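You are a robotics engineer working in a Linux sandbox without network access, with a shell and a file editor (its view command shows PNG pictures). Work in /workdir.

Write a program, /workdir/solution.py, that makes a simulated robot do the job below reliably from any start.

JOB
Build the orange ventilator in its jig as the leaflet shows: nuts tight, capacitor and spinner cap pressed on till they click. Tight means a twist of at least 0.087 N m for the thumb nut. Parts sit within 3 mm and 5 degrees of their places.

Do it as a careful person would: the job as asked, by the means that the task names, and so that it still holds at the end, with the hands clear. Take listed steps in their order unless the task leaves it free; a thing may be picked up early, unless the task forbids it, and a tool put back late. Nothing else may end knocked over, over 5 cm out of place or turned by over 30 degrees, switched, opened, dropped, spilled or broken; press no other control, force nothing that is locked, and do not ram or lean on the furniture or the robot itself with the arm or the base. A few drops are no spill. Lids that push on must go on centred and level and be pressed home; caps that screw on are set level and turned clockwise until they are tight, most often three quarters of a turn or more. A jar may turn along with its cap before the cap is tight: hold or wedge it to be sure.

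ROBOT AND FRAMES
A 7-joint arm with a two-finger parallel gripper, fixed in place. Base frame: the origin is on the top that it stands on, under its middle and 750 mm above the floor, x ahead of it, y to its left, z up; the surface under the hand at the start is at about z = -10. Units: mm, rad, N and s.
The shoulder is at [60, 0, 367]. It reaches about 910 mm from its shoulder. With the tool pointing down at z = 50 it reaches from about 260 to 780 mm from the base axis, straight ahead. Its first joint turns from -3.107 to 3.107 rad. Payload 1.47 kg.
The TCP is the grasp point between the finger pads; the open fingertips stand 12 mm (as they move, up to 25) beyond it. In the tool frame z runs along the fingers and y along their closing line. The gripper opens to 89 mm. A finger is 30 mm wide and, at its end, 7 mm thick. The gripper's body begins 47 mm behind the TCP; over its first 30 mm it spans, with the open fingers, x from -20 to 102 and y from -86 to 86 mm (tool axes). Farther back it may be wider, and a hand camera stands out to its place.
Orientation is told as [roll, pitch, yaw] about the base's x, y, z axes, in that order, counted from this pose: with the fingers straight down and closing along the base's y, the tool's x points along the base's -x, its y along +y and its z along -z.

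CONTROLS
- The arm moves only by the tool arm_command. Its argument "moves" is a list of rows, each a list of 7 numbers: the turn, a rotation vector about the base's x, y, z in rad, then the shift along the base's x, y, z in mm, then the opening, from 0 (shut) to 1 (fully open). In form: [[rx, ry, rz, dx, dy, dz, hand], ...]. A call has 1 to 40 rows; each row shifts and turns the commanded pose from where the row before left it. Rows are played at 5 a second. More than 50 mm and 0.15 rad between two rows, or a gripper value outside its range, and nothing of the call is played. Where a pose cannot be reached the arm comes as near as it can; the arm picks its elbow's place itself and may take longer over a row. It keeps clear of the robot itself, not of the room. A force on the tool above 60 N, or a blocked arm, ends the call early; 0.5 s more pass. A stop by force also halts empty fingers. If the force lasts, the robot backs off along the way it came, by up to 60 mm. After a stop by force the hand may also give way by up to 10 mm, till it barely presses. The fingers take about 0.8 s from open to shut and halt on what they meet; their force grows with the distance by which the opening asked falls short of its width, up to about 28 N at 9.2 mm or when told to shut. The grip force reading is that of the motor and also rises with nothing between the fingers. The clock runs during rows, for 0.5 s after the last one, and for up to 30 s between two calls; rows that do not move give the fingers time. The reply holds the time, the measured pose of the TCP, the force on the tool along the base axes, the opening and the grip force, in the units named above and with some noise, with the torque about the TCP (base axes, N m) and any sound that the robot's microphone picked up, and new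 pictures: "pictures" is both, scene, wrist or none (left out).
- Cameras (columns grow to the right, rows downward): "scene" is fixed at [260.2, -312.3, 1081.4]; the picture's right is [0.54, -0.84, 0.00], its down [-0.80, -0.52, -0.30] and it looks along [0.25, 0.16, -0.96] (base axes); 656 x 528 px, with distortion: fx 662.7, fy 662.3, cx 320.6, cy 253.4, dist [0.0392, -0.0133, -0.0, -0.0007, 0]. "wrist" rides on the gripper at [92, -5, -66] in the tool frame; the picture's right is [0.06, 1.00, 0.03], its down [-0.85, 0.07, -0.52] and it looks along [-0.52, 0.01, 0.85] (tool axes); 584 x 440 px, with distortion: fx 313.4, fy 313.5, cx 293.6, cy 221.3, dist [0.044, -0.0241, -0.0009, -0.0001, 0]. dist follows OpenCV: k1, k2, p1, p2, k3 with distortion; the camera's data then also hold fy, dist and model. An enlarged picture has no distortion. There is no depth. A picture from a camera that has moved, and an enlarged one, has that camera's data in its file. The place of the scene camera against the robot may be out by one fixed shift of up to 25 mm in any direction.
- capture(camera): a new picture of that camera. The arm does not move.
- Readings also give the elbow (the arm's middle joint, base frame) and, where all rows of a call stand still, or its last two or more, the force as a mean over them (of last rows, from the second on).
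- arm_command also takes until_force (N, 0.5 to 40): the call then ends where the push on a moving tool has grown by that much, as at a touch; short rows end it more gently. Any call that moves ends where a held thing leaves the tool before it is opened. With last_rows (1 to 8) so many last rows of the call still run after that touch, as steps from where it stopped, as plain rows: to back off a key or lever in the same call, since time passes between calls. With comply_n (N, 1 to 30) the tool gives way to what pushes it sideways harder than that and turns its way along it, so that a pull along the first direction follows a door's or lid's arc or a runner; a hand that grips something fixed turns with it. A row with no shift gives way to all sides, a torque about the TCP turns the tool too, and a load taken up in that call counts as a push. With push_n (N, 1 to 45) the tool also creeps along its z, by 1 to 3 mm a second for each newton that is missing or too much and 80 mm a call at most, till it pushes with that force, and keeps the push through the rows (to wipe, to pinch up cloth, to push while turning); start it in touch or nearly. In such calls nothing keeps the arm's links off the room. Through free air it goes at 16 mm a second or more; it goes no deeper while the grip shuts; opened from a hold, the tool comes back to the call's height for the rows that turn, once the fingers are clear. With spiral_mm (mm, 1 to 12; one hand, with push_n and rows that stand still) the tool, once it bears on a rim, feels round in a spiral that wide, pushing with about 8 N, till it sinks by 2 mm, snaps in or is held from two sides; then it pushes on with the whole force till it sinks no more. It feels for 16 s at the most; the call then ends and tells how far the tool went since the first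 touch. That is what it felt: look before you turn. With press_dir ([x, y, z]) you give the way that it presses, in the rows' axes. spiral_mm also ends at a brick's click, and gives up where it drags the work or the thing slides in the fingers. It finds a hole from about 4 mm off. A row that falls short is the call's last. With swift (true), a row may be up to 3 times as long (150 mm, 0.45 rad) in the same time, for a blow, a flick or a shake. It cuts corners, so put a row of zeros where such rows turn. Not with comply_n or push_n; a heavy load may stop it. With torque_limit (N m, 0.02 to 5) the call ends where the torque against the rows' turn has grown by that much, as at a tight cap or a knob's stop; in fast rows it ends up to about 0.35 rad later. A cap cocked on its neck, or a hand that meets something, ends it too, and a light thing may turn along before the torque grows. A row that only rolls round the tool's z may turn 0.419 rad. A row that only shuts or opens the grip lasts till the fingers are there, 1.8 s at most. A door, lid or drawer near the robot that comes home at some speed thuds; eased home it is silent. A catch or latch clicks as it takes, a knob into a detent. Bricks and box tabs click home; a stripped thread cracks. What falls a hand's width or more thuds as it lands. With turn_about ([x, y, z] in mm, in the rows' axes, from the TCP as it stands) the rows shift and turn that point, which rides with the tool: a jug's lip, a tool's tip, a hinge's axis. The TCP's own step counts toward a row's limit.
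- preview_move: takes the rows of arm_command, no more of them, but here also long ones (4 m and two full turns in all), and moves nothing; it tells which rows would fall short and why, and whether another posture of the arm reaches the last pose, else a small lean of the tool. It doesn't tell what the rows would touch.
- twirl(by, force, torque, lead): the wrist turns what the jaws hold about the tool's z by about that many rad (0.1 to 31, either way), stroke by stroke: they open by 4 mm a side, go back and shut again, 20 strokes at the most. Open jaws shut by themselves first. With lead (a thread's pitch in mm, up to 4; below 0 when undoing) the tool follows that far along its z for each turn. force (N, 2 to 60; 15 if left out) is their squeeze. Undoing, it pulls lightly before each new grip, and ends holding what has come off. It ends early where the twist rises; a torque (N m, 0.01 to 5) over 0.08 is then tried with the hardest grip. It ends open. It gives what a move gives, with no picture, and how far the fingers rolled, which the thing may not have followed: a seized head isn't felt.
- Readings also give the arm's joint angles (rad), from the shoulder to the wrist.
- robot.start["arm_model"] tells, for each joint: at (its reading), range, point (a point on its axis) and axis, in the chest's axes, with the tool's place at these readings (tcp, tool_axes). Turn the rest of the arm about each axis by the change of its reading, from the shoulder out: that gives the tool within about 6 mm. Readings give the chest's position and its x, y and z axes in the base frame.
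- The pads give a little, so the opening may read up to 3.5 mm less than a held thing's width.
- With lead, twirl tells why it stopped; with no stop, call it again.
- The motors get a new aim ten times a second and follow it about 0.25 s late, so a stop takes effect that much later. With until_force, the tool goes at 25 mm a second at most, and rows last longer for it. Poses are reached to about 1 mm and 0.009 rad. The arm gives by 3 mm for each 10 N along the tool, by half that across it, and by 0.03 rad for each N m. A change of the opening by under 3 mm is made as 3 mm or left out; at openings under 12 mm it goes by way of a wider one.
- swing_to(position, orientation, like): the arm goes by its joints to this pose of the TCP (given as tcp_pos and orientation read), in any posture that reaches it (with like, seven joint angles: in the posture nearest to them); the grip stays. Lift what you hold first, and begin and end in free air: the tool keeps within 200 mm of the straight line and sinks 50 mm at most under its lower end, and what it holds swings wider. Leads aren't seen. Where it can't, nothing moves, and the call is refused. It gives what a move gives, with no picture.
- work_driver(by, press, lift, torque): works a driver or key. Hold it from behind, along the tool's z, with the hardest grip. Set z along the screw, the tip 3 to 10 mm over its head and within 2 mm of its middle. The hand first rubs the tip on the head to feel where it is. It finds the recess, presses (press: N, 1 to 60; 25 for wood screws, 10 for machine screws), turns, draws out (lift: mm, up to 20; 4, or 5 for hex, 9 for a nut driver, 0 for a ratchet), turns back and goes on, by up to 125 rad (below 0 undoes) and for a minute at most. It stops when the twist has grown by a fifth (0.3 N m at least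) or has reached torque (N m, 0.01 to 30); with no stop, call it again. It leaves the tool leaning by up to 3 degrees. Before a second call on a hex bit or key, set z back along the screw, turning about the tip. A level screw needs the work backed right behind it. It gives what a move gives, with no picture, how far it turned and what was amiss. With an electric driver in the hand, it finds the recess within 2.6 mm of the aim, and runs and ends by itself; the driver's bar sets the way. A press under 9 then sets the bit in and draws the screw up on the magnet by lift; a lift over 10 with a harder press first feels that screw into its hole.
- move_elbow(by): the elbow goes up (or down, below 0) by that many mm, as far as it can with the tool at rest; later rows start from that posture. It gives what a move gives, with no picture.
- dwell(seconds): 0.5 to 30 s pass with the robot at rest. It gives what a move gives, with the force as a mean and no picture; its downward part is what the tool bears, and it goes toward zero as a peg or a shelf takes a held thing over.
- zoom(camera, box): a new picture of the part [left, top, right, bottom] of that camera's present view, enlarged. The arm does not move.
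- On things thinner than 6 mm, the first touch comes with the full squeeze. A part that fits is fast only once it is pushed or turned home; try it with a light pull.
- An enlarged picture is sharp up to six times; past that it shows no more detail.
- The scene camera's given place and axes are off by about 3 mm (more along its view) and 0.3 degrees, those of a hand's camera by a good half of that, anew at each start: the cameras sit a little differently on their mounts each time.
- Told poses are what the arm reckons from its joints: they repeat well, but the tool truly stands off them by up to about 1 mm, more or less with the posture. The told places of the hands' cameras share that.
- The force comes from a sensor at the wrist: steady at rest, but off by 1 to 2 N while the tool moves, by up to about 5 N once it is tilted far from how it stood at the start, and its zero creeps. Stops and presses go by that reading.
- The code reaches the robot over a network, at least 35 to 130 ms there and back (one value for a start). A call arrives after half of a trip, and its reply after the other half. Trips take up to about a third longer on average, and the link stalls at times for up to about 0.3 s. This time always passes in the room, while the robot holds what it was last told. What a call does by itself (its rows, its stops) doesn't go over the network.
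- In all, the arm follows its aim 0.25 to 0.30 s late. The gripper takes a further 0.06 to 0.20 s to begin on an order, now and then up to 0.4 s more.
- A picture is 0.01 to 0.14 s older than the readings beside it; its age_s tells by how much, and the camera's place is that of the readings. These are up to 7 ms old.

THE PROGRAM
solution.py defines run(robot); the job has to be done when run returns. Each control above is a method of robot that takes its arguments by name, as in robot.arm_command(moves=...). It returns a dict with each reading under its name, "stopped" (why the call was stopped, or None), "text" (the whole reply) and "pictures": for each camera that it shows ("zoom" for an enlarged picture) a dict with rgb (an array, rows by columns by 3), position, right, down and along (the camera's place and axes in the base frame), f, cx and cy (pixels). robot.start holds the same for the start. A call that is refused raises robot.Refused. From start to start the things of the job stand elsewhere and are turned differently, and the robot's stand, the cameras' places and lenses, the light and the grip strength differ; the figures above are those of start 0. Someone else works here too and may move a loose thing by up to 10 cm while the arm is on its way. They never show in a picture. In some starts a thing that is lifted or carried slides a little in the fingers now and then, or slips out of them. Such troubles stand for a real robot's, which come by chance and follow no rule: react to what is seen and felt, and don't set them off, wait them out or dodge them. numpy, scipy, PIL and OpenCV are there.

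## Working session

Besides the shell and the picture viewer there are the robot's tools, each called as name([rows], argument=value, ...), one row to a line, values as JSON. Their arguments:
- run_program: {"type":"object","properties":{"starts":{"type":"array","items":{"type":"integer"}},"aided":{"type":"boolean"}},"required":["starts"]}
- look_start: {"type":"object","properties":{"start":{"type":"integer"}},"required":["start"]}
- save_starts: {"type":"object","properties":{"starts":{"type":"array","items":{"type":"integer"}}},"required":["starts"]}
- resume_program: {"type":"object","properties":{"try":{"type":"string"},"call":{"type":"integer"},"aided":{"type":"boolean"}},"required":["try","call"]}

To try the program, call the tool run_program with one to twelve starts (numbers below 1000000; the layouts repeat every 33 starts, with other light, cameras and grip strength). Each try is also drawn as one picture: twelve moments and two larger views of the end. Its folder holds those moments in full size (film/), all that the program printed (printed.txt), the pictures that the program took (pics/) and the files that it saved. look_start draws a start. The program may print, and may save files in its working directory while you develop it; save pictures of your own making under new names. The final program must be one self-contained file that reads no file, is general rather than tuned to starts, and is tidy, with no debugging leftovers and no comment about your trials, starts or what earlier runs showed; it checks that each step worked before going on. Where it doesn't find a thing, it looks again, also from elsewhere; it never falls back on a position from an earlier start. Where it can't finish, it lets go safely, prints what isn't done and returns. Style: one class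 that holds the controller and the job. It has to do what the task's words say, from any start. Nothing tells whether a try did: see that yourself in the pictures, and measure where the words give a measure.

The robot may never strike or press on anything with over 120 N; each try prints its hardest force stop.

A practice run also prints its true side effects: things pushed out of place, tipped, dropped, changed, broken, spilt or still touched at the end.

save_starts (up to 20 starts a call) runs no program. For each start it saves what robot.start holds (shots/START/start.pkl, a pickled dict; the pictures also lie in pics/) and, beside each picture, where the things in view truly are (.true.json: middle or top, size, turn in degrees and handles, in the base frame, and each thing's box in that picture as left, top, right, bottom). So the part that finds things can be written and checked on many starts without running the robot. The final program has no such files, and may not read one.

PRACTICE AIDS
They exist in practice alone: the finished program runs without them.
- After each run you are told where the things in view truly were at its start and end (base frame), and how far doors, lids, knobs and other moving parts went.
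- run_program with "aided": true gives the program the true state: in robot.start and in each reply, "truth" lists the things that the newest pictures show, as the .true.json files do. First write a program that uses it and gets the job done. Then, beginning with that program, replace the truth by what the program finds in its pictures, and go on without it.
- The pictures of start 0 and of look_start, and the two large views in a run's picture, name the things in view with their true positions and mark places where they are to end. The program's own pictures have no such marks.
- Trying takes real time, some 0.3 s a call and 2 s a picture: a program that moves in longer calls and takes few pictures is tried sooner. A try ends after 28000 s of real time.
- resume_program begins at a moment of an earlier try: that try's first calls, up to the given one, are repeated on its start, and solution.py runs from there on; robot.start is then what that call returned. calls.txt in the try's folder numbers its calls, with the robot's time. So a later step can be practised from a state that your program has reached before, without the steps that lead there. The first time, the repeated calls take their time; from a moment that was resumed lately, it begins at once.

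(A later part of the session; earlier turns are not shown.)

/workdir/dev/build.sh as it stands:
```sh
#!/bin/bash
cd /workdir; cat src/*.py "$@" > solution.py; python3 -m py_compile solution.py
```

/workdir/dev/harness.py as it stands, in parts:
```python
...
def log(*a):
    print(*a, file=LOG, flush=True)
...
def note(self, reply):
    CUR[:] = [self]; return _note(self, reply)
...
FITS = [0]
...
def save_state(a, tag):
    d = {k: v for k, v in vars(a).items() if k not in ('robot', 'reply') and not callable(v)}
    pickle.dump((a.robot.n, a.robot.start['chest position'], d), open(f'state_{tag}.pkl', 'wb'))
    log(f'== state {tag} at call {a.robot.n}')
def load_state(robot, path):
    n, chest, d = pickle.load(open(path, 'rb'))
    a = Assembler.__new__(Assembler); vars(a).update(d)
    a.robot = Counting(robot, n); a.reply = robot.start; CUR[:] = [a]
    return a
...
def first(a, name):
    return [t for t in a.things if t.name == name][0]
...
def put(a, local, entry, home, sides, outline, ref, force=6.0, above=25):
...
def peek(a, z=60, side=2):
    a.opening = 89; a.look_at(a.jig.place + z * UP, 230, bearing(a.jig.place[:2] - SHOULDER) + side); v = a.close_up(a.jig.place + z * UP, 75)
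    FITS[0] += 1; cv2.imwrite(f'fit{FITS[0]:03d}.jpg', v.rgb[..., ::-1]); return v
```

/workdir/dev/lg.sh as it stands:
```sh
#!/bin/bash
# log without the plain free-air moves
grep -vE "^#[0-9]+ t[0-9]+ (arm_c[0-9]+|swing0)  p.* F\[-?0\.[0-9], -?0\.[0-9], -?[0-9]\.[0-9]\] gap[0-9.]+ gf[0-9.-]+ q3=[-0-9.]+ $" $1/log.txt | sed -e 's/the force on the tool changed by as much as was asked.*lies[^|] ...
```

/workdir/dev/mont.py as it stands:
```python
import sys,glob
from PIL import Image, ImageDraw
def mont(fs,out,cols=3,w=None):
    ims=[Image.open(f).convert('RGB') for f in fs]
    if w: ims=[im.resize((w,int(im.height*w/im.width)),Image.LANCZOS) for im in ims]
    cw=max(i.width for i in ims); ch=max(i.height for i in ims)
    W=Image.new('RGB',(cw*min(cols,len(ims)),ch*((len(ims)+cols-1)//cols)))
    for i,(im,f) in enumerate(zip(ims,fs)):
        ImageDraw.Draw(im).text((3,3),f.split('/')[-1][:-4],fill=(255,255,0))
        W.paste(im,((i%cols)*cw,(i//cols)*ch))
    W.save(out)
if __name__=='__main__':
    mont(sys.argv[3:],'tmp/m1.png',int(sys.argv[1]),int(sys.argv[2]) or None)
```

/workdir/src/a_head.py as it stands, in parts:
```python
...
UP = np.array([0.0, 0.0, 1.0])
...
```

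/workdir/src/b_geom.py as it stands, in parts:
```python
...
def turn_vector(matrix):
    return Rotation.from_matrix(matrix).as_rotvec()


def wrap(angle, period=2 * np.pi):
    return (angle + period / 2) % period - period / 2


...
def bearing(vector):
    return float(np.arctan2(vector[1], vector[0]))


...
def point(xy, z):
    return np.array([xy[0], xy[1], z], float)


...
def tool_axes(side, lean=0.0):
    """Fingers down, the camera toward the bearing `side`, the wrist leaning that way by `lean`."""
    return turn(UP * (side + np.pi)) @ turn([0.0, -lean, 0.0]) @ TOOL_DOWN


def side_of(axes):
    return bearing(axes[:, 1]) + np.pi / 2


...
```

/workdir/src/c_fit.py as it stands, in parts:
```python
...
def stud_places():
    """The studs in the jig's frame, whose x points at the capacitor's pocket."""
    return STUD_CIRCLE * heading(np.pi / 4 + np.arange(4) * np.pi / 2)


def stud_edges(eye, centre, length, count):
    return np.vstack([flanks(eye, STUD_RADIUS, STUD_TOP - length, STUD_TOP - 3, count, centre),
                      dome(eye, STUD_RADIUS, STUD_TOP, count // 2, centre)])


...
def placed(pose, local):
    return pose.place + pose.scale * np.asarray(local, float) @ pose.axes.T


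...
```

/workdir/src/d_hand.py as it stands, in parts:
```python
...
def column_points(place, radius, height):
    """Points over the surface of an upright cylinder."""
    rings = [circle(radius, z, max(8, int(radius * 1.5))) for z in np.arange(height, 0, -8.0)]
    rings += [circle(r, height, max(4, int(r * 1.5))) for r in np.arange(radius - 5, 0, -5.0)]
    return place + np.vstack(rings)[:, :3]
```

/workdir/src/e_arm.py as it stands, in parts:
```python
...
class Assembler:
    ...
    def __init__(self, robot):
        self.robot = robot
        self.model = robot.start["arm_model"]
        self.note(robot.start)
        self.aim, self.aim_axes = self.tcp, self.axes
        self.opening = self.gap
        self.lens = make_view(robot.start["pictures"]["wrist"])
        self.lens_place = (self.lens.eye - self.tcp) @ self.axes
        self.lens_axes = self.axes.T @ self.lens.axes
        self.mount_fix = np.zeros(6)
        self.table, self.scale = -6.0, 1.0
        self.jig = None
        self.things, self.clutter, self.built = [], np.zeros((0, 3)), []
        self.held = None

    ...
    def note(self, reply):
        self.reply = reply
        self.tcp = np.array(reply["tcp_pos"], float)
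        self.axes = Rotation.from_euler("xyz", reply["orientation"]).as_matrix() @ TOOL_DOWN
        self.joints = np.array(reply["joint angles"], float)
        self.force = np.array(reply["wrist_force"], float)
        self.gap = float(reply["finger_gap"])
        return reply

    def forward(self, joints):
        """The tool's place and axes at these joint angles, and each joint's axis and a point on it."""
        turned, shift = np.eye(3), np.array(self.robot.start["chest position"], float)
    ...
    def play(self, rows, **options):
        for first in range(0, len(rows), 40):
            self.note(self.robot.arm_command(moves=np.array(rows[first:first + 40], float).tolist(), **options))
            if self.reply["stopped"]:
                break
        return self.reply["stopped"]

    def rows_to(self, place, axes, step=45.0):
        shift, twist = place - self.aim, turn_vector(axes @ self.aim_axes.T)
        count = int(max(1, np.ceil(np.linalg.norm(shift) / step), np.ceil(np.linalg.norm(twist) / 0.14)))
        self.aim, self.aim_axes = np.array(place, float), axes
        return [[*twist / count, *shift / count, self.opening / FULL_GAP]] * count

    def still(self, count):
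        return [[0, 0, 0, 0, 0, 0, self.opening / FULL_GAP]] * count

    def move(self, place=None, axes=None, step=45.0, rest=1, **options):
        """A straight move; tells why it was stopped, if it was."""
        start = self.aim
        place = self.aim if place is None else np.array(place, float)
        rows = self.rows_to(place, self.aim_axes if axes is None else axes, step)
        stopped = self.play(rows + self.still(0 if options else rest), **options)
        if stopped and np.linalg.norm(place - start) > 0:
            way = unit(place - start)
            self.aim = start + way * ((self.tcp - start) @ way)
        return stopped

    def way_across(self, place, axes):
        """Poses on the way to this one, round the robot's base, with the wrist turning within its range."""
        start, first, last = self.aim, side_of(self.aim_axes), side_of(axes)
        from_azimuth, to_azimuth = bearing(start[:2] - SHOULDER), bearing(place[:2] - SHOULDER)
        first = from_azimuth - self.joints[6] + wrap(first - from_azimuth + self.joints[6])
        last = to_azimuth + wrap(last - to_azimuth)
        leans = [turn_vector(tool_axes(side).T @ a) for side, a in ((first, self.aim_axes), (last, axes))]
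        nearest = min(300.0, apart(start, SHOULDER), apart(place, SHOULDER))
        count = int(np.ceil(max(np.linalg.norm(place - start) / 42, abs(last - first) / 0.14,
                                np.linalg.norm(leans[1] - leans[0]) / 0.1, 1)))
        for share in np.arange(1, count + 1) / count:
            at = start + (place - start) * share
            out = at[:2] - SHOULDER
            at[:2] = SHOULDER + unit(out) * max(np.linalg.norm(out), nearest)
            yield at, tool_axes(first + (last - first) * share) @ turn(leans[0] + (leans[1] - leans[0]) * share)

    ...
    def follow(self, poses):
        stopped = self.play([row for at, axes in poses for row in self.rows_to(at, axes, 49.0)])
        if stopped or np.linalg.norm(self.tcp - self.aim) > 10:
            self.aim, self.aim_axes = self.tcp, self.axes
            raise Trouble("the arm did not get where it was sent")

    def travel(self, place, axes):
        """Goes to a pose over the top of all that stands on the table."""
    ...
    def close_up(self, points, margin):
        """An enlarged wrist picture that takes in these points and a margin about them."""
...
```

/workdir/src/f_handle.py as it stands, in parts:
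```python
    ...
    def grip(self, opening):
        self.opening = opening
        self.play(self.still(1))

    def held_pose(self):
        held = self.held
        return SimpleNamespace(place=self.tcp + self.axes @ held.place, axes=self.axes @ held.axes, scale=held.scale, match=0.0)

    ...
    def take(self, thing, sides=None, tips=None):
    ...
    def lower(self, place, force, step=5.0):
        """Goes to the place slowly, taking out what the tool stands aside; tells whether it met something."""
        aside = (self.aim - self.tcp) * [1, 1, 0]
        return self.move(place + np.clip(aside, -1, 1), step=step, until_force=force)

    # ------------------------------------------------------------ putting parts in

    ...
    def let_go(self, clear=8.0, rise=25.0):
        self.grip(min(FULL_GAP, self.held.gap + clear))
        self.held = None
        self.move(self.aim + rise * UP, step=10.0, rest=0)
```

```bash
cd /workdir && cat runs/012_start3/log.txt | cut -c1-130
```

```text
time: 223.4
tcp_pos: [476.4, 62.0, 70.6]
orientation: [0.0, 0.002, 2.302]
wrist_force: [-0.1, 0.3, -1.2]
ft_torque: [-0.03, -0.01, 0.0]
finger_gap: 28.3
grip_force: 28.2
joint angles: [0.014, 0.4, 0.113, 2.417, -0.141, 0.33, 1.094]
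elbow: [222.0, 8.1, 617.0]
joints allow a turn about the tool's z of: [2.793, -4.887]
chest position: [0.0, -0.1, 367.0]
chest axes: [[1.0, 0.0, 0.0], [0.0, 1.0, 0.0], [0.0, 0.0, 1.0]]
#147 t225 arm_c4  p[475.5, 62.2, 256.5] e[1.5,2.1,0.4] r[-3,0,3] F[0.5, 0.3, -1.4] gap28.3 gf28.2 q3=0.2 
#148 t228 arm_c11  p[527.8, -102.5, 256.2] e[2.1,2.4,0.1] r[-2,1,4] F[0.0, 0.5, -1.3] gap28.3 gf27.8 q3=-0.0 
#149 t229 arm_c2  p[527.8, -102.6, 256.3] e[2.1,2.3,0.2] r[-2,1,4] F[0.0, 0.4, -1.3] gap28.3 gf27.8 q3=-0.0 
#150 t230 arm_c2  p[527.8, -102.6, 256.3] e[2.1,2.3,0.2] r[-2,1,4] F[0.0, 0.4, -1.3] gap28.3 gf27.9 q3=-0.0 
#151 t231 arm_c2  p[527.8, -102.6, 256.2] e[2.1,2.3,0.1] r[-2,1,4] F[0.0, 0.4, -1.2] gap28.3 gf28.3 q3=-0.0 
#152 t232 arm_c2  p[527.8, -102.6, 256.3] e[2.1,2.3,0.2] r[-2,1,4] F[0.1, 0.4, -1.2] gap28.3 gf27.7 q3=-0.0 
[0, 0, -20]
#153 t234 arm_c2  p[527.6, -102.3, 236.5] e[1.9,2.6,0.4] r[-2,1,4] F[0.1, 0.4, -1.2] gap28.3 gf28.0 q3=-0.0 
[0, 0, -5]
#154 t235 arm_c2  p[527.9, -102.4, 231.4] e[2.2,2.5,0.3] r[-2,1,4] F[0.0, 0.4, -1.2] gap28.3 gf27.9 q3=-0.0 
[0, 0, -5]
#155 t236 arm_c2  p[527.6, -102.6, 226.3] e[1.9,2.3,0.2] r[0,3,4] F[0.1, 0.6, -1.2] gap28.3 gf28.1 q3=-0.0 
[1, 0, -3]
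#156 t237 arm_c2  p[528.9, -102.1, 223.8] e[2.2,2.8,0.7] r[-2,1,4] F[0.1, 0.3, -1.1] gap28.3 gf28.3 q3=-0.0 
[0, 1, -3]
#157 t238 arm_c2  p[528.4, -101.1, 220.3] e[1.7,2.8,0.2] r[-2,1,4] F[-0.1, 0.3, -1.0] gap28.3 gf28.6 q3=-0.0 
[-1, 0, 0]
#158 t239 arm_c2  p[527.4, -101.5, 220.4] e[1.7,2.4,0.3] r[-2,1,4] F[0.0, 0.3, -1.0] gap28.3 gf28.3 q3=-0.0 
[0, -1, 0]
#159 t240 arm_c2  p[527.9, -102.5, 220.3] e[2.2,2.4,0.2] r[-2,1,4] F[0.1, 0.3, -1.3] gap28.3 gf27.8 q3=-0.0 
[0.4, 0, 0]
#160 t241 arm_c2  p[527.9, -102.4, 220.3] e[1.8,2.5,0.2] r[-2,1,4] F[0.1, 0.2, -1.2] gap28.3 gf27.6 q3=-0.0 
[0.4, 0, 0]
#161 t242 arm_c2  p[527.9, -102.3, 220.3] e[1.4,2.6,0.2] r[-2,1,4] F[0.0, 0.3, -1.2] gap28.3 gf28.0 q3=-0.0 
[0.4, 0, 0]
#162 t243 arm_c2  p[528.8, -101.8, 220.9] e[1.9,3.1,0.8] r[-2,1,4] F[-0.2, 0.2, -1.1] gap28.3 gf27.6 q3=-0.0 
[0, 0, 10]
#163 t244 arm_c2  p[528.5, -103.0, 230.6] e[1.6,1.9,0.5] r[-2,1,4] F[0.0, 0.5, -1.3] gap28.3 gf27.4 q3=-0.0 
[0, 0, -10]
#164 t245 arm_c2  p[528.8, -102.0, 220.7] e[1.9,2.9,0.6] r[-2,1,4] F[0.0, 0.2, -1.2] gap28.3 gf27.7 q3=-0.0 
[0, 0, -10]
#165 t246 arm_c4 {'until_force': 5} p[529.1, -102.4, 210.0] e[2.2,2.5,-0.1] r[-2,1,4] F[0.0, 0.4, -1.2] gap28.3 gf28.1 q3=-0.0 
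[0, 0, -10]
#166 t248 arm_c4 {'until_force': 5} p[528.6, -102.6, 200.3] e[1.7,2.3,0.2] r[-2,1,4] F[0.0, 0.2, -1.1] gap28.3 gf27.9 q3=-0.0 
[0, 0, 30]
#167 t250 arm_c12 {'until_force': 5} p[528.9, -101.9, 230.6] e[2.0,3.0,0.5] r[-2,1,4] F[0.0, 0.2, -1.4] gap28.3 gf27.9 q3=-0.0 
[0, 0, -30]
#168 t254 arm_c12 {'until_force': 5} p[528.6, -102.2, 200.3] e[1.7,2.7,0.2] r[-2,1,4] F[-0.1, 0.3, -1.0] gap28.3 gf28.0 q3=-0.0 
#169 t254 arm_c2  p[528.7, -102.3, 256.0] e[1.8,2.6,-0.1] r[-1,3,4] F[-0.2, 0.3, -1.5] gap28.3 gf27.8 q3=-0.0 
#170 t258 arm_c12  p[527.1, -102.3, 256.1] e[1.4,2.6,-0.0] r[-4,-2,-3] F[0.0, 0.5, -1.3] gap28.3 gf28.1 q3=0.0 
#171 t258 arm_c2  p[527.9, -101.8, 256.5] e[2.2,3.1,0.4] r[-4,-2,6] F[0.1, 0.4, -1.2] gap28.3 gf28.0 q3=0.0 
#172 t260 arm_c2  p[527.6, -102.5, 246.6] e[1.9,2.4,0.5] r[-4,-2,6] F[0.1, 0.4, -0.9] gap28.3 gf27.1 q3=0.0 
#173 t261 arm_c1  p[528.2, -103.4, 256.1] e[2.5,1.5,-0.0] r[-4,-2,6] F[-0.1, 0.3, -1.2] gap28.3 gf28.1 q3=0.0 
#174 t264 arm_c12  p[528.4, -103.3, 256.2] e[2.7,1.6,0.1] r[-2,1,2] F[0.4, 0.6, -1.6] gap28.3 gf27.7 q3=0.1 
#175 t265 arm_c2  p[528.2, -103.1, 255.9] e[2.5,1.8,-0.2] r[-1,-2,2] F[-0.1, 0.2, -1.1] gap28.3 gf28.0 q3=0.1 
#176 t266 arm_c2  p[528.2, -102.9, 246.2] e[2.5,2.0,0.1] r[-1,-2,2] F[-0.1, 0.4, -1.1] gap28.3 gf28.0 q3=0.1 
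#177 t267 arm_c1  p[527.4, -103.1, 256.9] e[1.7,1.8,0.8] r[-1,-2,2] F[0.0, 0.5, -1.2] gap28.3 gf27.7 q3=0.1 
#178 t270 arm_c12  p[527.6, -103.5, 256.7] e[1.9,1.4,0.6] r[2,-1,5] F[-0.2, 0.4, -1.1] gap28.3 gf27.5 q3=0.2 
#179 t271 arm_c2  p[527.7, -103.2, 256.0] e[2.0,1.7,-0.1] r[2,-1,3] F[-0.3, 0.3, -1.2] gap28.3 gf27.9 q3=0.2 
#180 t272 arm_c2  p[528.0, -103.4, 246.4] e[2.3,1.5,0.3] r[2,-1,3] F[0.0, 0.2, -1.1] gap28.3 gf28.0 q3=0.2 
#181 t273 arm_c1  p[527.2, -103.0, 256.1] e[1.5,1.9,-0.0] r[0,-3,3] F[-0.2, 0.3, -1.3] gap28.3 gf28.1 q3=0.2 
#182 t280 arm_c34  p[527.8, -103.5, 256.4] e[2.1,1.4,0.3] r[0,-3,5] F[0.0, 0.2, -1.3] gap28.3 gf28.4 q3=-0.1 
#183 t281 arm_c2  p[527.7, -103.5, 256.2] e[2.0,1.4,0.1] r[0,-3,6] F[0.0, 0.2, -1.2] gap28.3 gf28.2 q3=-0.1 
#184 t282 arm_c2  p[527.3, -103.3, 245.9] e[1.6,1.6,-0.2] r[0,-3,6] F[-0.1, 0.5, -1.1] gap28.3 gf28.5 q3=-0.1 
```

```bash
cd /workdir && python3 - <<'E'
s=open('src/e_arm.py').read()
s=s.replace("""        self.note(robot.start)
        self.aim, self.aim_axes = self.tcp, self.axes
""","""        self.aim_axes = np.eye(3)
        self.note(robot.start)
""")
s=s.replace("""        self.gap = float(reply["finger_gap"])
""","""        self.gap = float(reply["finger_gap"])
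        self.aim = self.tcp
        if np.linalg.norm(turn_vector(self.axes @ self.aim_axes.T)) > 0.012:
            self.aim_axes = self.axes
""")
a=s.index('        start = self.aim\n        place = self.aim if'); b=s.index('    def way_across')
s=s[:a]+'''        rows = self.rows_to(self.tcp if place is None else place, self.aim_axes if axes is None else axes, step)
        return self.play(rows + self.still(0 if options else rest), **options)

'''+s[b:]
s=s.replace("""        if stopped or np.linalg.norm(self.tcp - self.aim) > 10:
            self.aim, self.aim_axes = self.tcp, self.axes
""","""        if stopped or np.linalg.norm(self.tcp - poses[-1][0]) > 10:
""")
open('src/e_arm.py','w').write(s)
s=open('src/f_handle.py').read()
a=s.index('        aside = (self.aim'); b=s.index('    # ------------------------------------------------------------ putting')
s=s[:a]+'''        self.play(self.rows_to(point(place, self.tcp[2] - 1), self.aim_axes) + self.rows_to(place, self.aim_axes, step),
                  until_force=force)
        return self.reply["stopped"]

'''+s[b:]
open('src/f_handle.py','w').write(s)
E
cat > dev/t1.py <<'E'
@guarded
def run(robot):
    a = load_state(robot, '/workdir/runs/011_start3/state_shellheld.pkl'); j = a.jig; yaw = bearing(j.axes[:, 0])
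    a.note(robot.start)
    quarters = yaw + np.arange(4) * np.pi / 2
    off = wrap(side_of(a.axes) - bearing(a.held_pose().axes[:, 0]), np.pi / 2)
    put(a, (0, 0), 142.5 - 30, 45, quarters + np.pi / 4 + off, jig_outline, j, 12, above=40)
    a.let_go(rise=60); peek(a, 80); save_state(a, 'shell')
    s = stud_places()[0]; ol = lambda eye: stud_edges(eye, s[:2], 15, 24)
    sides = np.arange(24) * np.pi / 12
    a.built.append(column_points(j.place, 15, 100))
    a.take(first(a, 'grommet'))
    put(a, s[:2], 102.4, 75, sides, ol, j, 4, above=12)
    a.let_go(rise=40); save_state(a, 'grommet')
    a.take(first(a, 'nut'))
    put(a, s[:2], 102.4, 90, sides, ol, j, 3, above=12)
    save_state(a, 'nuton')
    a.note(a.robot.twirl(by=6.3, force=15, torque=0.12, lead=1.0))
    FITS[0] += 1; cv2.imwrite(f'fit{FITS[0]:03d}.jpg', a.close_up(placed(j, s + 100 * UP), 25).rgb[..., ::-1])
    a.note(a.robot.twirl(by=6.3, force=15, torque=0.12, lead=1.0))
    FITS[0] += 1; cv2.imwrite(f'fit{FITS[0]:03d}.jpg', a.close_up(placed(j, s + 100 * UP), 25).rgb[..., ::-1])
E
dev/build.sh dev/harness.py dev/t1.py
```

```text
(no output)
```

resume_program(try="011_start3", call=146)

```text
start 3: the program ran to its end; ended at 336 s after 52 calls; force stops 0; side effects: none; picture: runs/013_start3/film.png
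truly, at the start (base frame, mm): bronze bush middle [428.0, -226.0, 3.0], turned -41.0 degrees; bronze bush middle [594.0, -240.0, 3.0], turned 41.0 degrees; wound stator middle [261.0, 201.0, 14.0], turned 70.0 degrees; motor rotor middle [359.0, -5.0, 56.0], turned 95.0 degrees; nylon spacer middle [571.0, -341.0, 2.0], turned -157.0 degrees; front shell middle [475.0, 61.0, 20.0], turned 42.0 degrees; black grommet middle [277.0, -147.0, 1.0], turned 93.0 degrees; black grommet middle [643.0, -243.0, 1.0], turned -59.0 degrees; black grommet middle [632.0, -325.0, 1.0], turned 20.0 degrees; black grommet middle [519.0, -240.0, 1.0], turned 29.0 degrees; fan impeller middle [732.0, -184.0, 7.0], turned -49.0 degrees; thumb nut middle [432.0, -307.0, 3.0], turned 157.0 degrees; thumb nut middle [380.0, -162.0, 3.0], turned -173.0 degrees; thumb nut middle [224.0, -32.0, 3.0], turned 177.0 degrees; thumb nut middle [546.0, -417.0, 3.0], turned -92.0 degrees; run capacitor middle [335.0, -214.0, 5.0], turned -6.0 degrees
truly, at the end (base frame, mm): wound stator middle [526.0, -104.0, 43.0], turned -16.0 degrees; motor rotor middle [526.0, -104.0, 79.0], turned 54.0 degrees; front shell middle [526.0, -104.0, 70.0], turned 49.0 degrees; black grommet middle [528.0, -157.0, 85.0], turned 78.0 degrees; black grommet middle [643.0, -243.0, 1.0], turned -59.0 degrees; black grommet middle [632.0, -325.0, 1.0], turned 20.0 degrees; black grommet middle [519.0, -240.0, 1.0], turned 29.0 degrees; fan impeller middle [732.0, -184.0, 7.0], turned -49.0 degrees; thumb nut middle [528.0, -158.0, 99.0], turned 172.0 degrees; thumb nut middle [380.0, -162.0, 3.0], turned -173.0 degrees; thumb nut middle [224.0, -32.0, 3.0], turned 177.0 degrees; thumb nut middle [546.0, -417.0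, 3.0], turned -92.0 degrees; run capacitor middle [335.0, -214.0, 5.0], turned -6.0 degrees; spinner cap middle [516.0, -290.0, 8.0], turned 126.0 degrees; rear shell middle [518.0, -112.0, 54.0], turned -41.0 degrees; leaflet middle [763.0, 81.0, 132.0], turned -40.0 degrees
```

```bash
cd /workdir && dev/lg.sh runs/013_start3 500; python3 dev/mont.py 5 340 runs/013_start3/fit*.jpg
```

```text
  fit1 sight match 0.64 at [ 525.45 -104.63  148.74] moved [-0.26  0.02 -0.  ] turn [0.16 0.18 0.  ] scale 0.990
  fit2 sight match 0.39 at [ 525.32 -104.26   -3.86] moved [-0.4   0.59  0.  ] turn [0. 0. 0.] scale 1.001
  aside [  0.05  -0.26 116.8 ]
#153 t236 arm_c31 {'until_force': 12} p[526.5, -104.6, 106.3] e[0.7,0.0,9.5] r[-1,-2,3] F[-0.3, 0.4, 0.1] gap28.3 gf28.1 q3=0.0 stopped in row 31: F
  ==> foot at [ 0.78 -0.05 50.5 ] in kit units 50.44408088882165
== state shell at call 159
  fit4 measure match 0.82 at [ 277.64 -147.59   -3.86] moved [-0.02  0.12  0.  ] turn [0. 0. 0.] scale 0.979
#165 t256 arm_c4 {'until_force': 4.0} p[277.4, -147.6, 23.5] e[-0.2,-0.0,0.4] r[-2,1,7] F[-0.2, 0.4, -0.1] gap28.3 gf0.0 q3=-0.1 
  fit5 take match 0.42 at [ 278.01 -147.89   -3.86] moved [ 0.38 -0.31  0.  ] turn [0. 0. 0.] scale 0.973
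  fit6 sight match 0.57 at [ 528.04 -157.95  109.29] moved [-0.96  0.27 -0.96] turn [-0.63 -0.63  0.  ] scale 0.973
  fit7 sight match 0.48 at [ 525.59 -104.88   -3.86] moved [-0.13 -0.03  0.  ] turn [0. 0. 0.] scale 1.001
  aside [ -0.02   0.06 106.85]
#176 t269 arm_c15 {'until_force': 4} p[530.2, -158.2, 106.9] e[0.3,0.0,11.6] r[-2,-2,2] F[-0.2, 0.2, 0.2] gap14.0 gf28.8 q3=-0.0 stopped in row 12: F
  ==> foot at [ 0.38 -0.04 82.65] in kit units 82.55523622442817
== state grommet at call 178
  fit8 measure match 0.90 at [ 432.08 -307.09   -3.86] moved [-0.08  0.1   0.  ] turn [0. 0. 0.] scale 0.988
#184 t279 arm_c4 {'until_force': 4.0} p[432.4, -306.9, 26.0] e[0.3,0.2,0.9] r[-3,3,0] F[-0.1, 0.4, -0.2] gap30.8 gf0.0 q3=-0.1 
  fit9 take match 0.53 at [ 432.37 -307.21   -3.86] moved [ 0.29 -0.12  0.  ] turn [ 0.  0. -0.] scale 0.988
  fit10 sight match 0.57 at [ 529.67 -158.9   111.43] moved [-0.   -0.2   0.29] turn [-0.18 -0.31 -0.  ] scale 0.988
  fit11 sight match 0.42 at [ 525.62 -104.7    -3.86] moved [-0.1   0.15  0.  ] turn [0. 0. 0.] scale 1.001
  aside [  0.08   0.02 106.49]
#194 t289 arm_c9 {'until_force': 3} p[529.2, -157.8, 124.0] e[-0.0,-0.5,12.3] r[1,-3,-2] F[0.2, 0.3, 0.6] gap16.1 gf27.9 q3=0.0 stopped in row 6: F
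  ==> foot at [ 0.03 -0.45 98.29] in kit units 98.18345434312661
== state nuton at call 194
#195 t308 twirl0 {'by': 6.3, 'force': 15, 'torque': 0.12, 'lead': 1.0} p[528.5, -157.7, 123.4] e[-0.7,0.1,-0.6] r[1,-4,3136] F[0.1, 0.3, -0.3] gap25.2 gf0.2 q3=-0.7 fingers rolled: 6.283 | strokes: 3
#197 t336 twirl0 {'by': 6.3, 'force': 15, 'torque': 0.12, 'lead': 1.0} p[528.0, -157.8, 122.0] e[-0.5,-0.1,-1.4] r[8,-7,-2] F[0.2, 0.3, -0.2] gap25.2 gf0.1 q3=-0.7 fingers rolled: 6.283 | strokes: 3
```

View /workdir/tmp/m1.png

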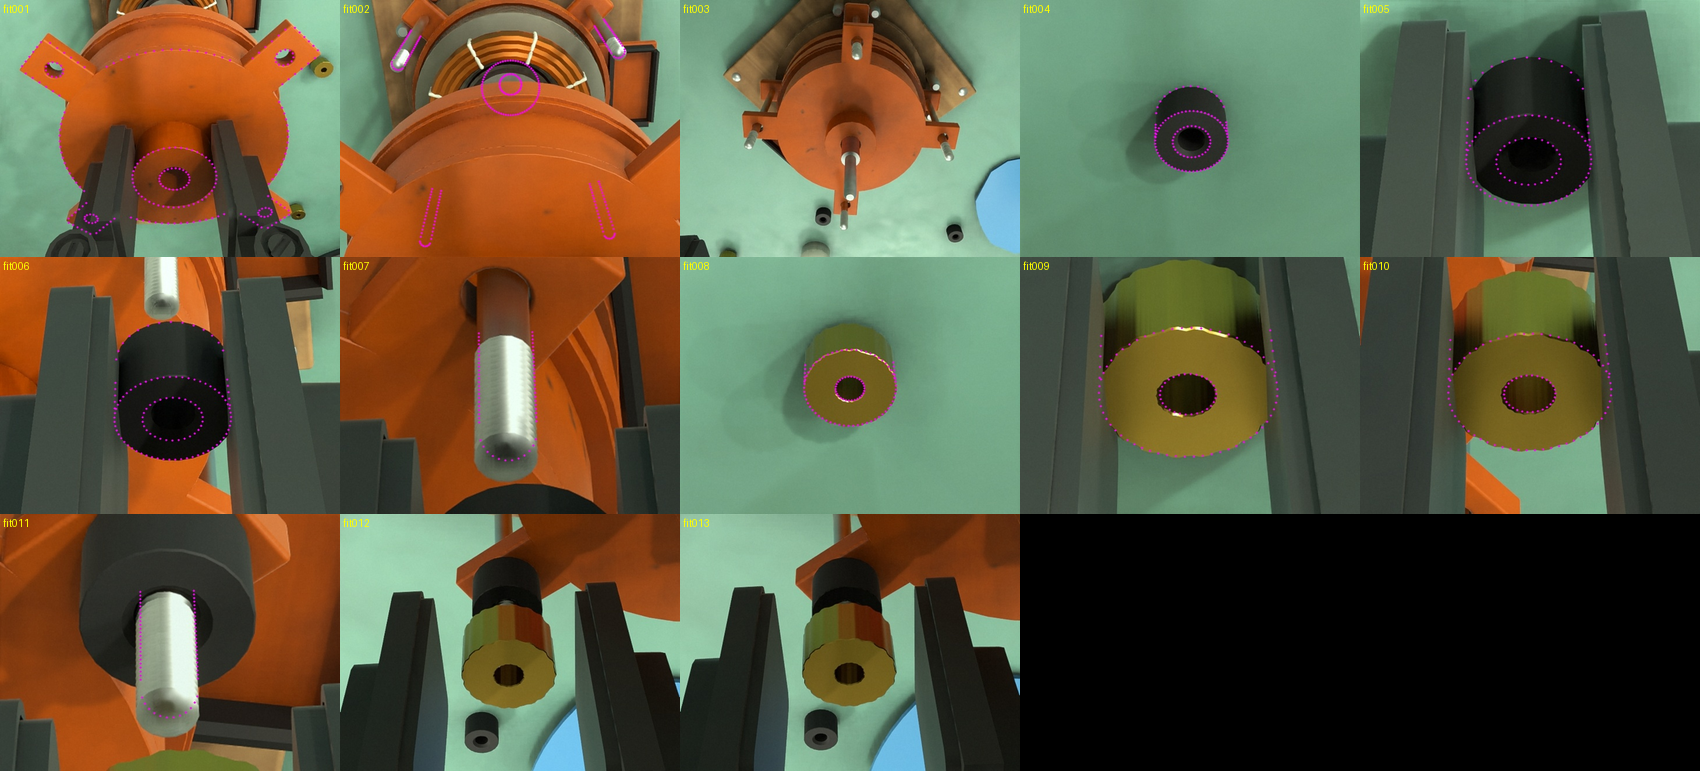

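```bash
cd /workdir && cat > dev/t1.py <<'E'
@guarded
def run(robot):
    a = load_state(robot, '/workdir/runs/013_start3/state_nuton.pkl'); j = a.jig; yaw = bearing(j.axes[:, 0])
    a.note(robot.start); s = stud_places()[0]
    def pic():
        FITS[0] += 1; cv2.imwrite(f'fit{FITS[0]:03d}.jpg', a.close_up(placed(j, s + 97 * UP), 25).rgb[..., ::-1])
    for i in range(4):
        a.note(a.robot.twirl(by=31, force=15, torque=0.12, lead=0.8)); log(a.reply['text']); pic()
        if a.reply['stopped']: break
    a.opening = a.gap; save_state(a, 'tight')
    for tq in (0.12, 0.16, 0.2, 0.3, 0.45, 0.7):
        a.note(a.robot.twirl(by=3, force=25, torque=tq, lead=0.8)); log(a.reply['ft_torque'])
    pic()
E
dev/build.sh dev/harness.py dev/t1.py
```

```text
(no output)
```

resume_program(try="013_start3", call=194)

```text
start 3: the program ran to its end; ended at 547 s after 13 calls; force stops 0; side effects: none; picture: runs/014_start3/film.png
truly, at the start (base frame, mm): bronze bush middle [428.0, -226.0, 3.0], turned -41.0 degrees; bronze bush middle [594.0, -240.0, 3.0], turned 41.0 degrees; wound stator middle [261.0, 201.0, 14.0], turned 70.0 degrees; motor rotor middle [359.0, -5.0, 56.0], turned 95.0 degrees; nylon spacer middle [571.0, -341.0, 2.0], turned -157.0 degrees; front shell middle [475.0, 61.0, 20.0], turned 42.0 degrees; black grommet middle [277.0, -147.0, 1.0], turned 93.0 degrees; black grommet middle [643.0, -243.0, 1.0], turned -59.0 degrees; black grommet middle [632.0, -325.0, 1.0], turned 20.0 degrees; black grommet middle [519.0, -240.0, 1.0], turned 29.0 degrees; fan impeller middle [732.0, -184.0, 7.0], turned -49.0 degrees; thumb nut middle [432.0, -307.0, 3.0], turned 157.0 degrees; thumb nut middle [380.0, -162.0, 3.0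], turned -173.0 degrees; thumb nut middle [224.0, -32.0, 3.0], turned 177.0 degrees; thumb nut middle [546.0, -417.0, 3.0], turned -92.0 degrees; run capacitor middle [335.0, -214.0, 5.0], turned -6.0 degrees
truly, at the end (base frame, mm): wound stator middle [525.0, -103.0, 43.0], turned -17.0 degrees; motor rotor middle [525.0, -104.0, 79.0], turned 54.0 degrees; front shell middle [525.0, -104.0, 71.0], turned 48.0 degrees; black grommet middle [527.0, -158.0, 84.0], turned 77.0 degrees; black grommet middle [643.0, -243.0, 1.0], turned -59.0 degrees; black grommet middle [632.0, -325.0, 1.0], turned 20.0 degrees; black grommet middle [519.0, -240.0, 1.0], turned 29.0 degrees; fan impeller middle [732.0, -184.0, 7.0], turned -49.0 degrees; thumb nut middle [527.0, -157.0, 96.0], turned -138.0 degrees; thumb nut middle [380.0, -162.0, 3.0], turned -173.0 degrees; thumb nut middle [224.0, -32.0, 3.0], turned 177.0 degrees; thumb nut middle [546.0, -417.0, 3.0], turned -92.0 degrees; run capacitor middle [335.0, -214.0, 5.0], turned -6.0 degrees; spinner cap middle [516.0, -290.0, 8.0], turned 126.0 degrees; rear shell middle [518.0, -111.0, 54.0], turned -42.0 degrees; leaflet middle [763.0, 81.0, 132.0], turned -40.0 degrees
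```

```bash
cd /workdir; dev/lg.sh runs/014_start3 500 | grep -vE "^(chest|elbow|time|orient|finger_gap|grip_f|wrist_f|tcp_)"; python3 dev/mont.py 5 340 runs/014_start3/fit*.jpg
```

```text
#195 t351 twirl0 {'by': 31, 'force': 15, 'torque': 0.12, 'lead': 0.8} p[528.6, -157.6, 121.8] e[-0.7,0.3,-2.0] r[0,-16,3131] F[0.0, 0.5, -0.1] gap25.2 gf0.0 q3=-0.7 fingers rolled: 18.85 | strokes: 7
mean force: [0.02, 0.48, -0.16]
ft_torque: [-0.05, 0.0, -0.01]
joint angles: [0.375, 0.553, -0.714, 2.114, 0.592, 0.684, 2.936]
fingers rolled: 18.85
strokes: 7
#197 t421 twirl0 {'by': 31, 'force': 15, 'torque': 0.12, 'lead': 0.8} p[528.1, -157.5, 119.7] e[-0.5,0.1,-2.1] r[-3,-1,-9] F[0.2, 0.4, 0.1] gap25.2 gf0.1 q3=-0.7 fingers rolled: 18.85 | strokes: 7
mean force: [0.03, 0.52, 0.04]
ft_torque: [-0.04, 0.03, -0.01]
joint angles: [0.408, 0.572, -0.747, 2.114, 0.63, 0.689, 2.92]
fingers rolled: 18.85
strokes: 7
#199 t447 twirl0 {'by': 31, 'force': 15, 'torque': 0.12, 'lead': 0.8} p[528.9, -157.8, 119.2] e[0.8,-0.3,-0.5] r[-1,-8,494] F[-0.1, 0.5, -0.1] gap25.2 gf0.0 q3=-0.7 fingers rolled: 2.723 | strokes: 3 | stopped: the twist at the wrist rose to the torque asked for
mean force: [0.03, 0.46, -0.02]
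ft_torque: [-0.06, 0.0, 0.0]
joint angles: [0.326, 0.538, -0.66, 2.119, 0.555, 0.658, 2.464]
fingers rolled: 2.723
strokes: 3
stopped: the twist at the wrist rose to the torque asked for
== state tight at call 200
#201 t459 twirl0 {'by': 3, 'force': 25, 'torque': 0.12, 'lead': 0.8} p[528.9, -157.9, 119.0] e[0.0,-0.1,-0.2] r[1,0,-148] F[-0.1, 0.5, 0.1] gap25.2 gf0.0 q3=-0.7 fingers rolled: 0.017 | strokes: 2 | stopped: the twist at the wrist rose to the torque asked for
[-0.05, -0.03, -0.02]
#202 t478 twirl0 {'by': 3, 'force': 25, 'torque': 0.16, 'lead': 0.8} p[528.5, -157.5, 119.1] e[-0.4,0.4,0.1] r[-13,-17,1768] F[0.1, 0.4, 0.0] gap24.8 gf0.1 q3=-0.4 fingers rolled: 0.175 | strokes: 2 | stopped: the twist at the wrist rose to the torque asked for
[-0.05, 0.01, 0.0]
#203 t490 twirl0 {'by': 3, 'force': 25, 'torque': 0.2, 'lead': 0.8} p[528.5, -157.6, 119.1] e[0.0,-0.1,0.0] r[0,0,-131] F[0.0, 0.2, -0.1] gap25.5 gf0.1 q3=-0.4 fingers rolled: 0.017 | strokes: 2 | stopped: the twist at the wrist rose to the torque asked for
[-0.01, 0.0, -0.01]
#204 t503 twirl0 {'by': 3, 'force': 25, 'torque': 0.3, 'lead': 0.8} p[528.4, -157.7, 118.7] e[-0.1,-0.1,-0.4] r[1,2,-342] F[0.1, 0.1, 0.1] gap25.5 gf0.1 q3=-0.4 fingers rolled: 0.017 | strokes: 2 | stopped: the twist at the wrist rose to the torque asked for
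[0.0, 0.01, 0.01]
#205 t522 twirl0 {'by': 3, 'force': 25, 'torque': 0.45, 'lead': 0.8} p[528.7, -157.3, 118.5] e[0.3,0.4,-0.2] r[13,1,-908] F[-0.1, 0.3, 0.1] gap25.9 gf0.0 q3=-0.6 fingers rolled: 3.002 | strokes: 3
[-0.02, -0.01, -0.01]
#206 t546 twirl0 {'by': 3, 'force': 25, 'torque': 0.7, 'lead': 0.8} p[527.0, -157.2, 119.2] e[-1.7,0.1,0.7] r[-1,-4,152] F[0.0, 0.2, 0.0] gap25.9 gf0.0 q3=-0.6 fingers rolled: 3.002 | strokes: 3
[-0.02, 0.0, 0.0]
```

View /workdir/tmp/m1.png

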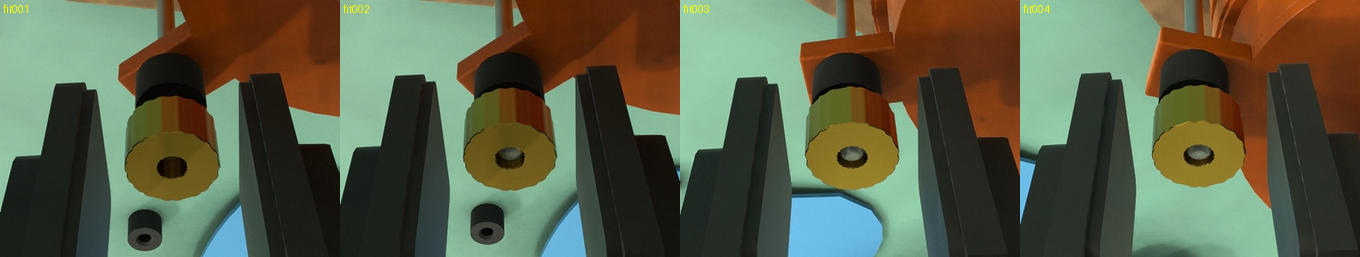

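```bash
cd /workdir && cat > dev/t1.py <<'E'
@guarded
def run(robot):
    a = load_state(robot, '/workdir/runs/013_start3/state_nuton.pkl'); j = a.jig; yaw = bearing(j.axes[:, 0])
    a.note(robot.start); s = stud_places()[0]
    def pic():
        FITS[0] += 1; cv2.imwrite(f'fit{FITS[0]:03d}.jpg', a.close_up(placed(j, s + 97 * UP), 25).rgb[..., ::-1])
    centre = a.tcp.copy(); g = a.gap
    def roll(by, dz, **o):
        n = int(np.ceil(abs(by) / 0.41)); d = (centre - a.tcp) * [1, 1, 0]
        r = a.play([[0, 0, -by / n, 0, 0, dz / n, a.opening / 89]] * n, **o); log('   q', a.joints, a.reply['ft_torque']); return r
    for i in range(10):
        by = 2.9 - a.joints[6]
        if roll(by, -0.7 * by / 6.283, torque_limit=0.06): break
        a.grip(g + 8); roll(-2.9 - a.joints[6], 0); a.grip(0)
    a.note(a.robot.twirl(by=6, force=15, torque=0.16, lead=0.7)); pic()
    a.opening = a.gap; a.held = None; a.move(a.tcp + 50 * UP)
    save_state(a, 'tight')
    t = first(a, 'impeller')
    for k, (sd, ln) in enumerate(((1.2, 0), (2.4, 0), (-1.2, 0), (2.0, .5))):
        a.opening = 89; ax = tool_axes(sd, ln); c = t.pose.place + 10 * UP
        a.travel(c - ax @ (a.lens_axes[:, 2] * 200 + a.lens_place), ax)
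        FITS[0] += 1; cv2.imwrite(f'fit{FITS[0]:03d}.jpg', a.close_up(c, 40).rgb[..., ::-1])
E
dev/build.sh dev/harness.py dev/t1.py
```

```text
(no output)
```

resume_program(try="013_start3", call=194)

```text
start 3: the program ran to its end; ended at 416 s after 53 calls; force stops 0; side effects: none; picture: runs/015_start3/film.png
truly, at the start (base frame, mm): bronze bush middle [428.0, -226.0, 3.0], turned -41.0 degrees; bronze bush middle [594.0, -240.0, 3.0], turned 41.0 degrees; wound stator middle [261.0, 201.0, 14.0], turned 70.0 degrees; motor rotor middle [359.0, -5.0, 56.0], turned 95.0 degrees; nylon spacer middle [571.0, -341.0, 2.0], turned -157.0 degrees; front shell middle [475.0, 61.0, 20.0], turned 42.0 degrees; black grommet middle [277.0, -147.0, 1.0], turned 93.0 degrees; black grommet middle [643.0, -243.0, 1.0], turned -59.0 degrees; black grommet middle [632.0, -325.0, 1.0], turned 20.0 degrees; black grommet middle [519.0, -240.0, 1.0], turned 29.0 degrees; fan impeller middle [732.0, -184.0, 7.0], turned -49.0 degrees; thumb nut middle [432.0, -307.0, 3.0], turned 157.0 degrees; thumb nut middle [380.0, -162.0, 3.0], turned -173.0 degrees; thumb nut middle [224.0, -32.0, 3.0], turned 177.0 degrees; thumb nut middle [546.0, -417.0, 3.0], turned -92.0 degrees; run capacitor middle [335.0, -214.0, 5.0], turned -6.0 degrees
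truly, at the end (base frame, mm): wound stator middle [526.0, -104.0, 43.0], turned -16.0 degrees; motor rotor middle [526.0, -104.0, 79.0], turned 55.0 degrees; front shell middle [526.0, -105.0, 71.0], turned 49.0 degrees; black grommet middle [529.0, -158.0, 85.0], turned 78.0 degrees; black grommet middle [643.0, -243.0, 1.0], turned -59.0 degrees; black grommet middle [632.0, -325.0, 1.0], turned 20.0 degrees; black grommet middle [519.0, -240.0, 1.0], turned 29.0 degrees; fan impeller middle [732.0, -184.0, 7.0], turned -49.0 degrees; thumb nut middle [529.0, -158.0, 96.0], turned -42.0 degrees; thumb nut middle [380.0, -162.0, 3.0], turned -173.0 degrees; thumb nut middle [224.0, -32.0, 3.0], turned 177.0 degrees; thumb nut middle [546.0, -417.0, 3.0], turned -92.0 degrees; run capacitor middle [335.0, -214.0, 5.0], turned -6.0 degrees; spinner cap middle [516.0, -290.0, 8.0], turned 126.0 degrees; leaflet middle [763.0, 81.0, 132.0], turned -40.0 degrees; rear shell middle [519.0, -112.0, 54.0], turned -41.0 degrees
Traceback (most recent call last):
  File "solution.py", line 848, in run
    f(robot)
    ~^^^^^^^
  File "solution.py", line 893, in run
    a.travel(c - ax @ (a.lens_axes[:, 2] * 200 + a.lens_place), ax)
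    ~~~~~~~~^^^^^^^^^^^^^^^^^^^^^^^^^^^^^^^^^^^^^^^^^^^^^^^^^^^^^^^
  File "solution.py", line 608, in travel
    self.follow(list(self.way_across(self.overhead(place, axes), axes)))
    ~~~~~~~~~~~^^^^^^^^^^^^^^^^^^^^^^^^^^^^^^^^^^^^^^^^^^^^^^^^^^^^^^^^^
  File "solution.py", line 601, in follow
    raise Trouble("the arm did not get where it was sent")
<run_path>.Trouble: the arm did not get where it was sent
```

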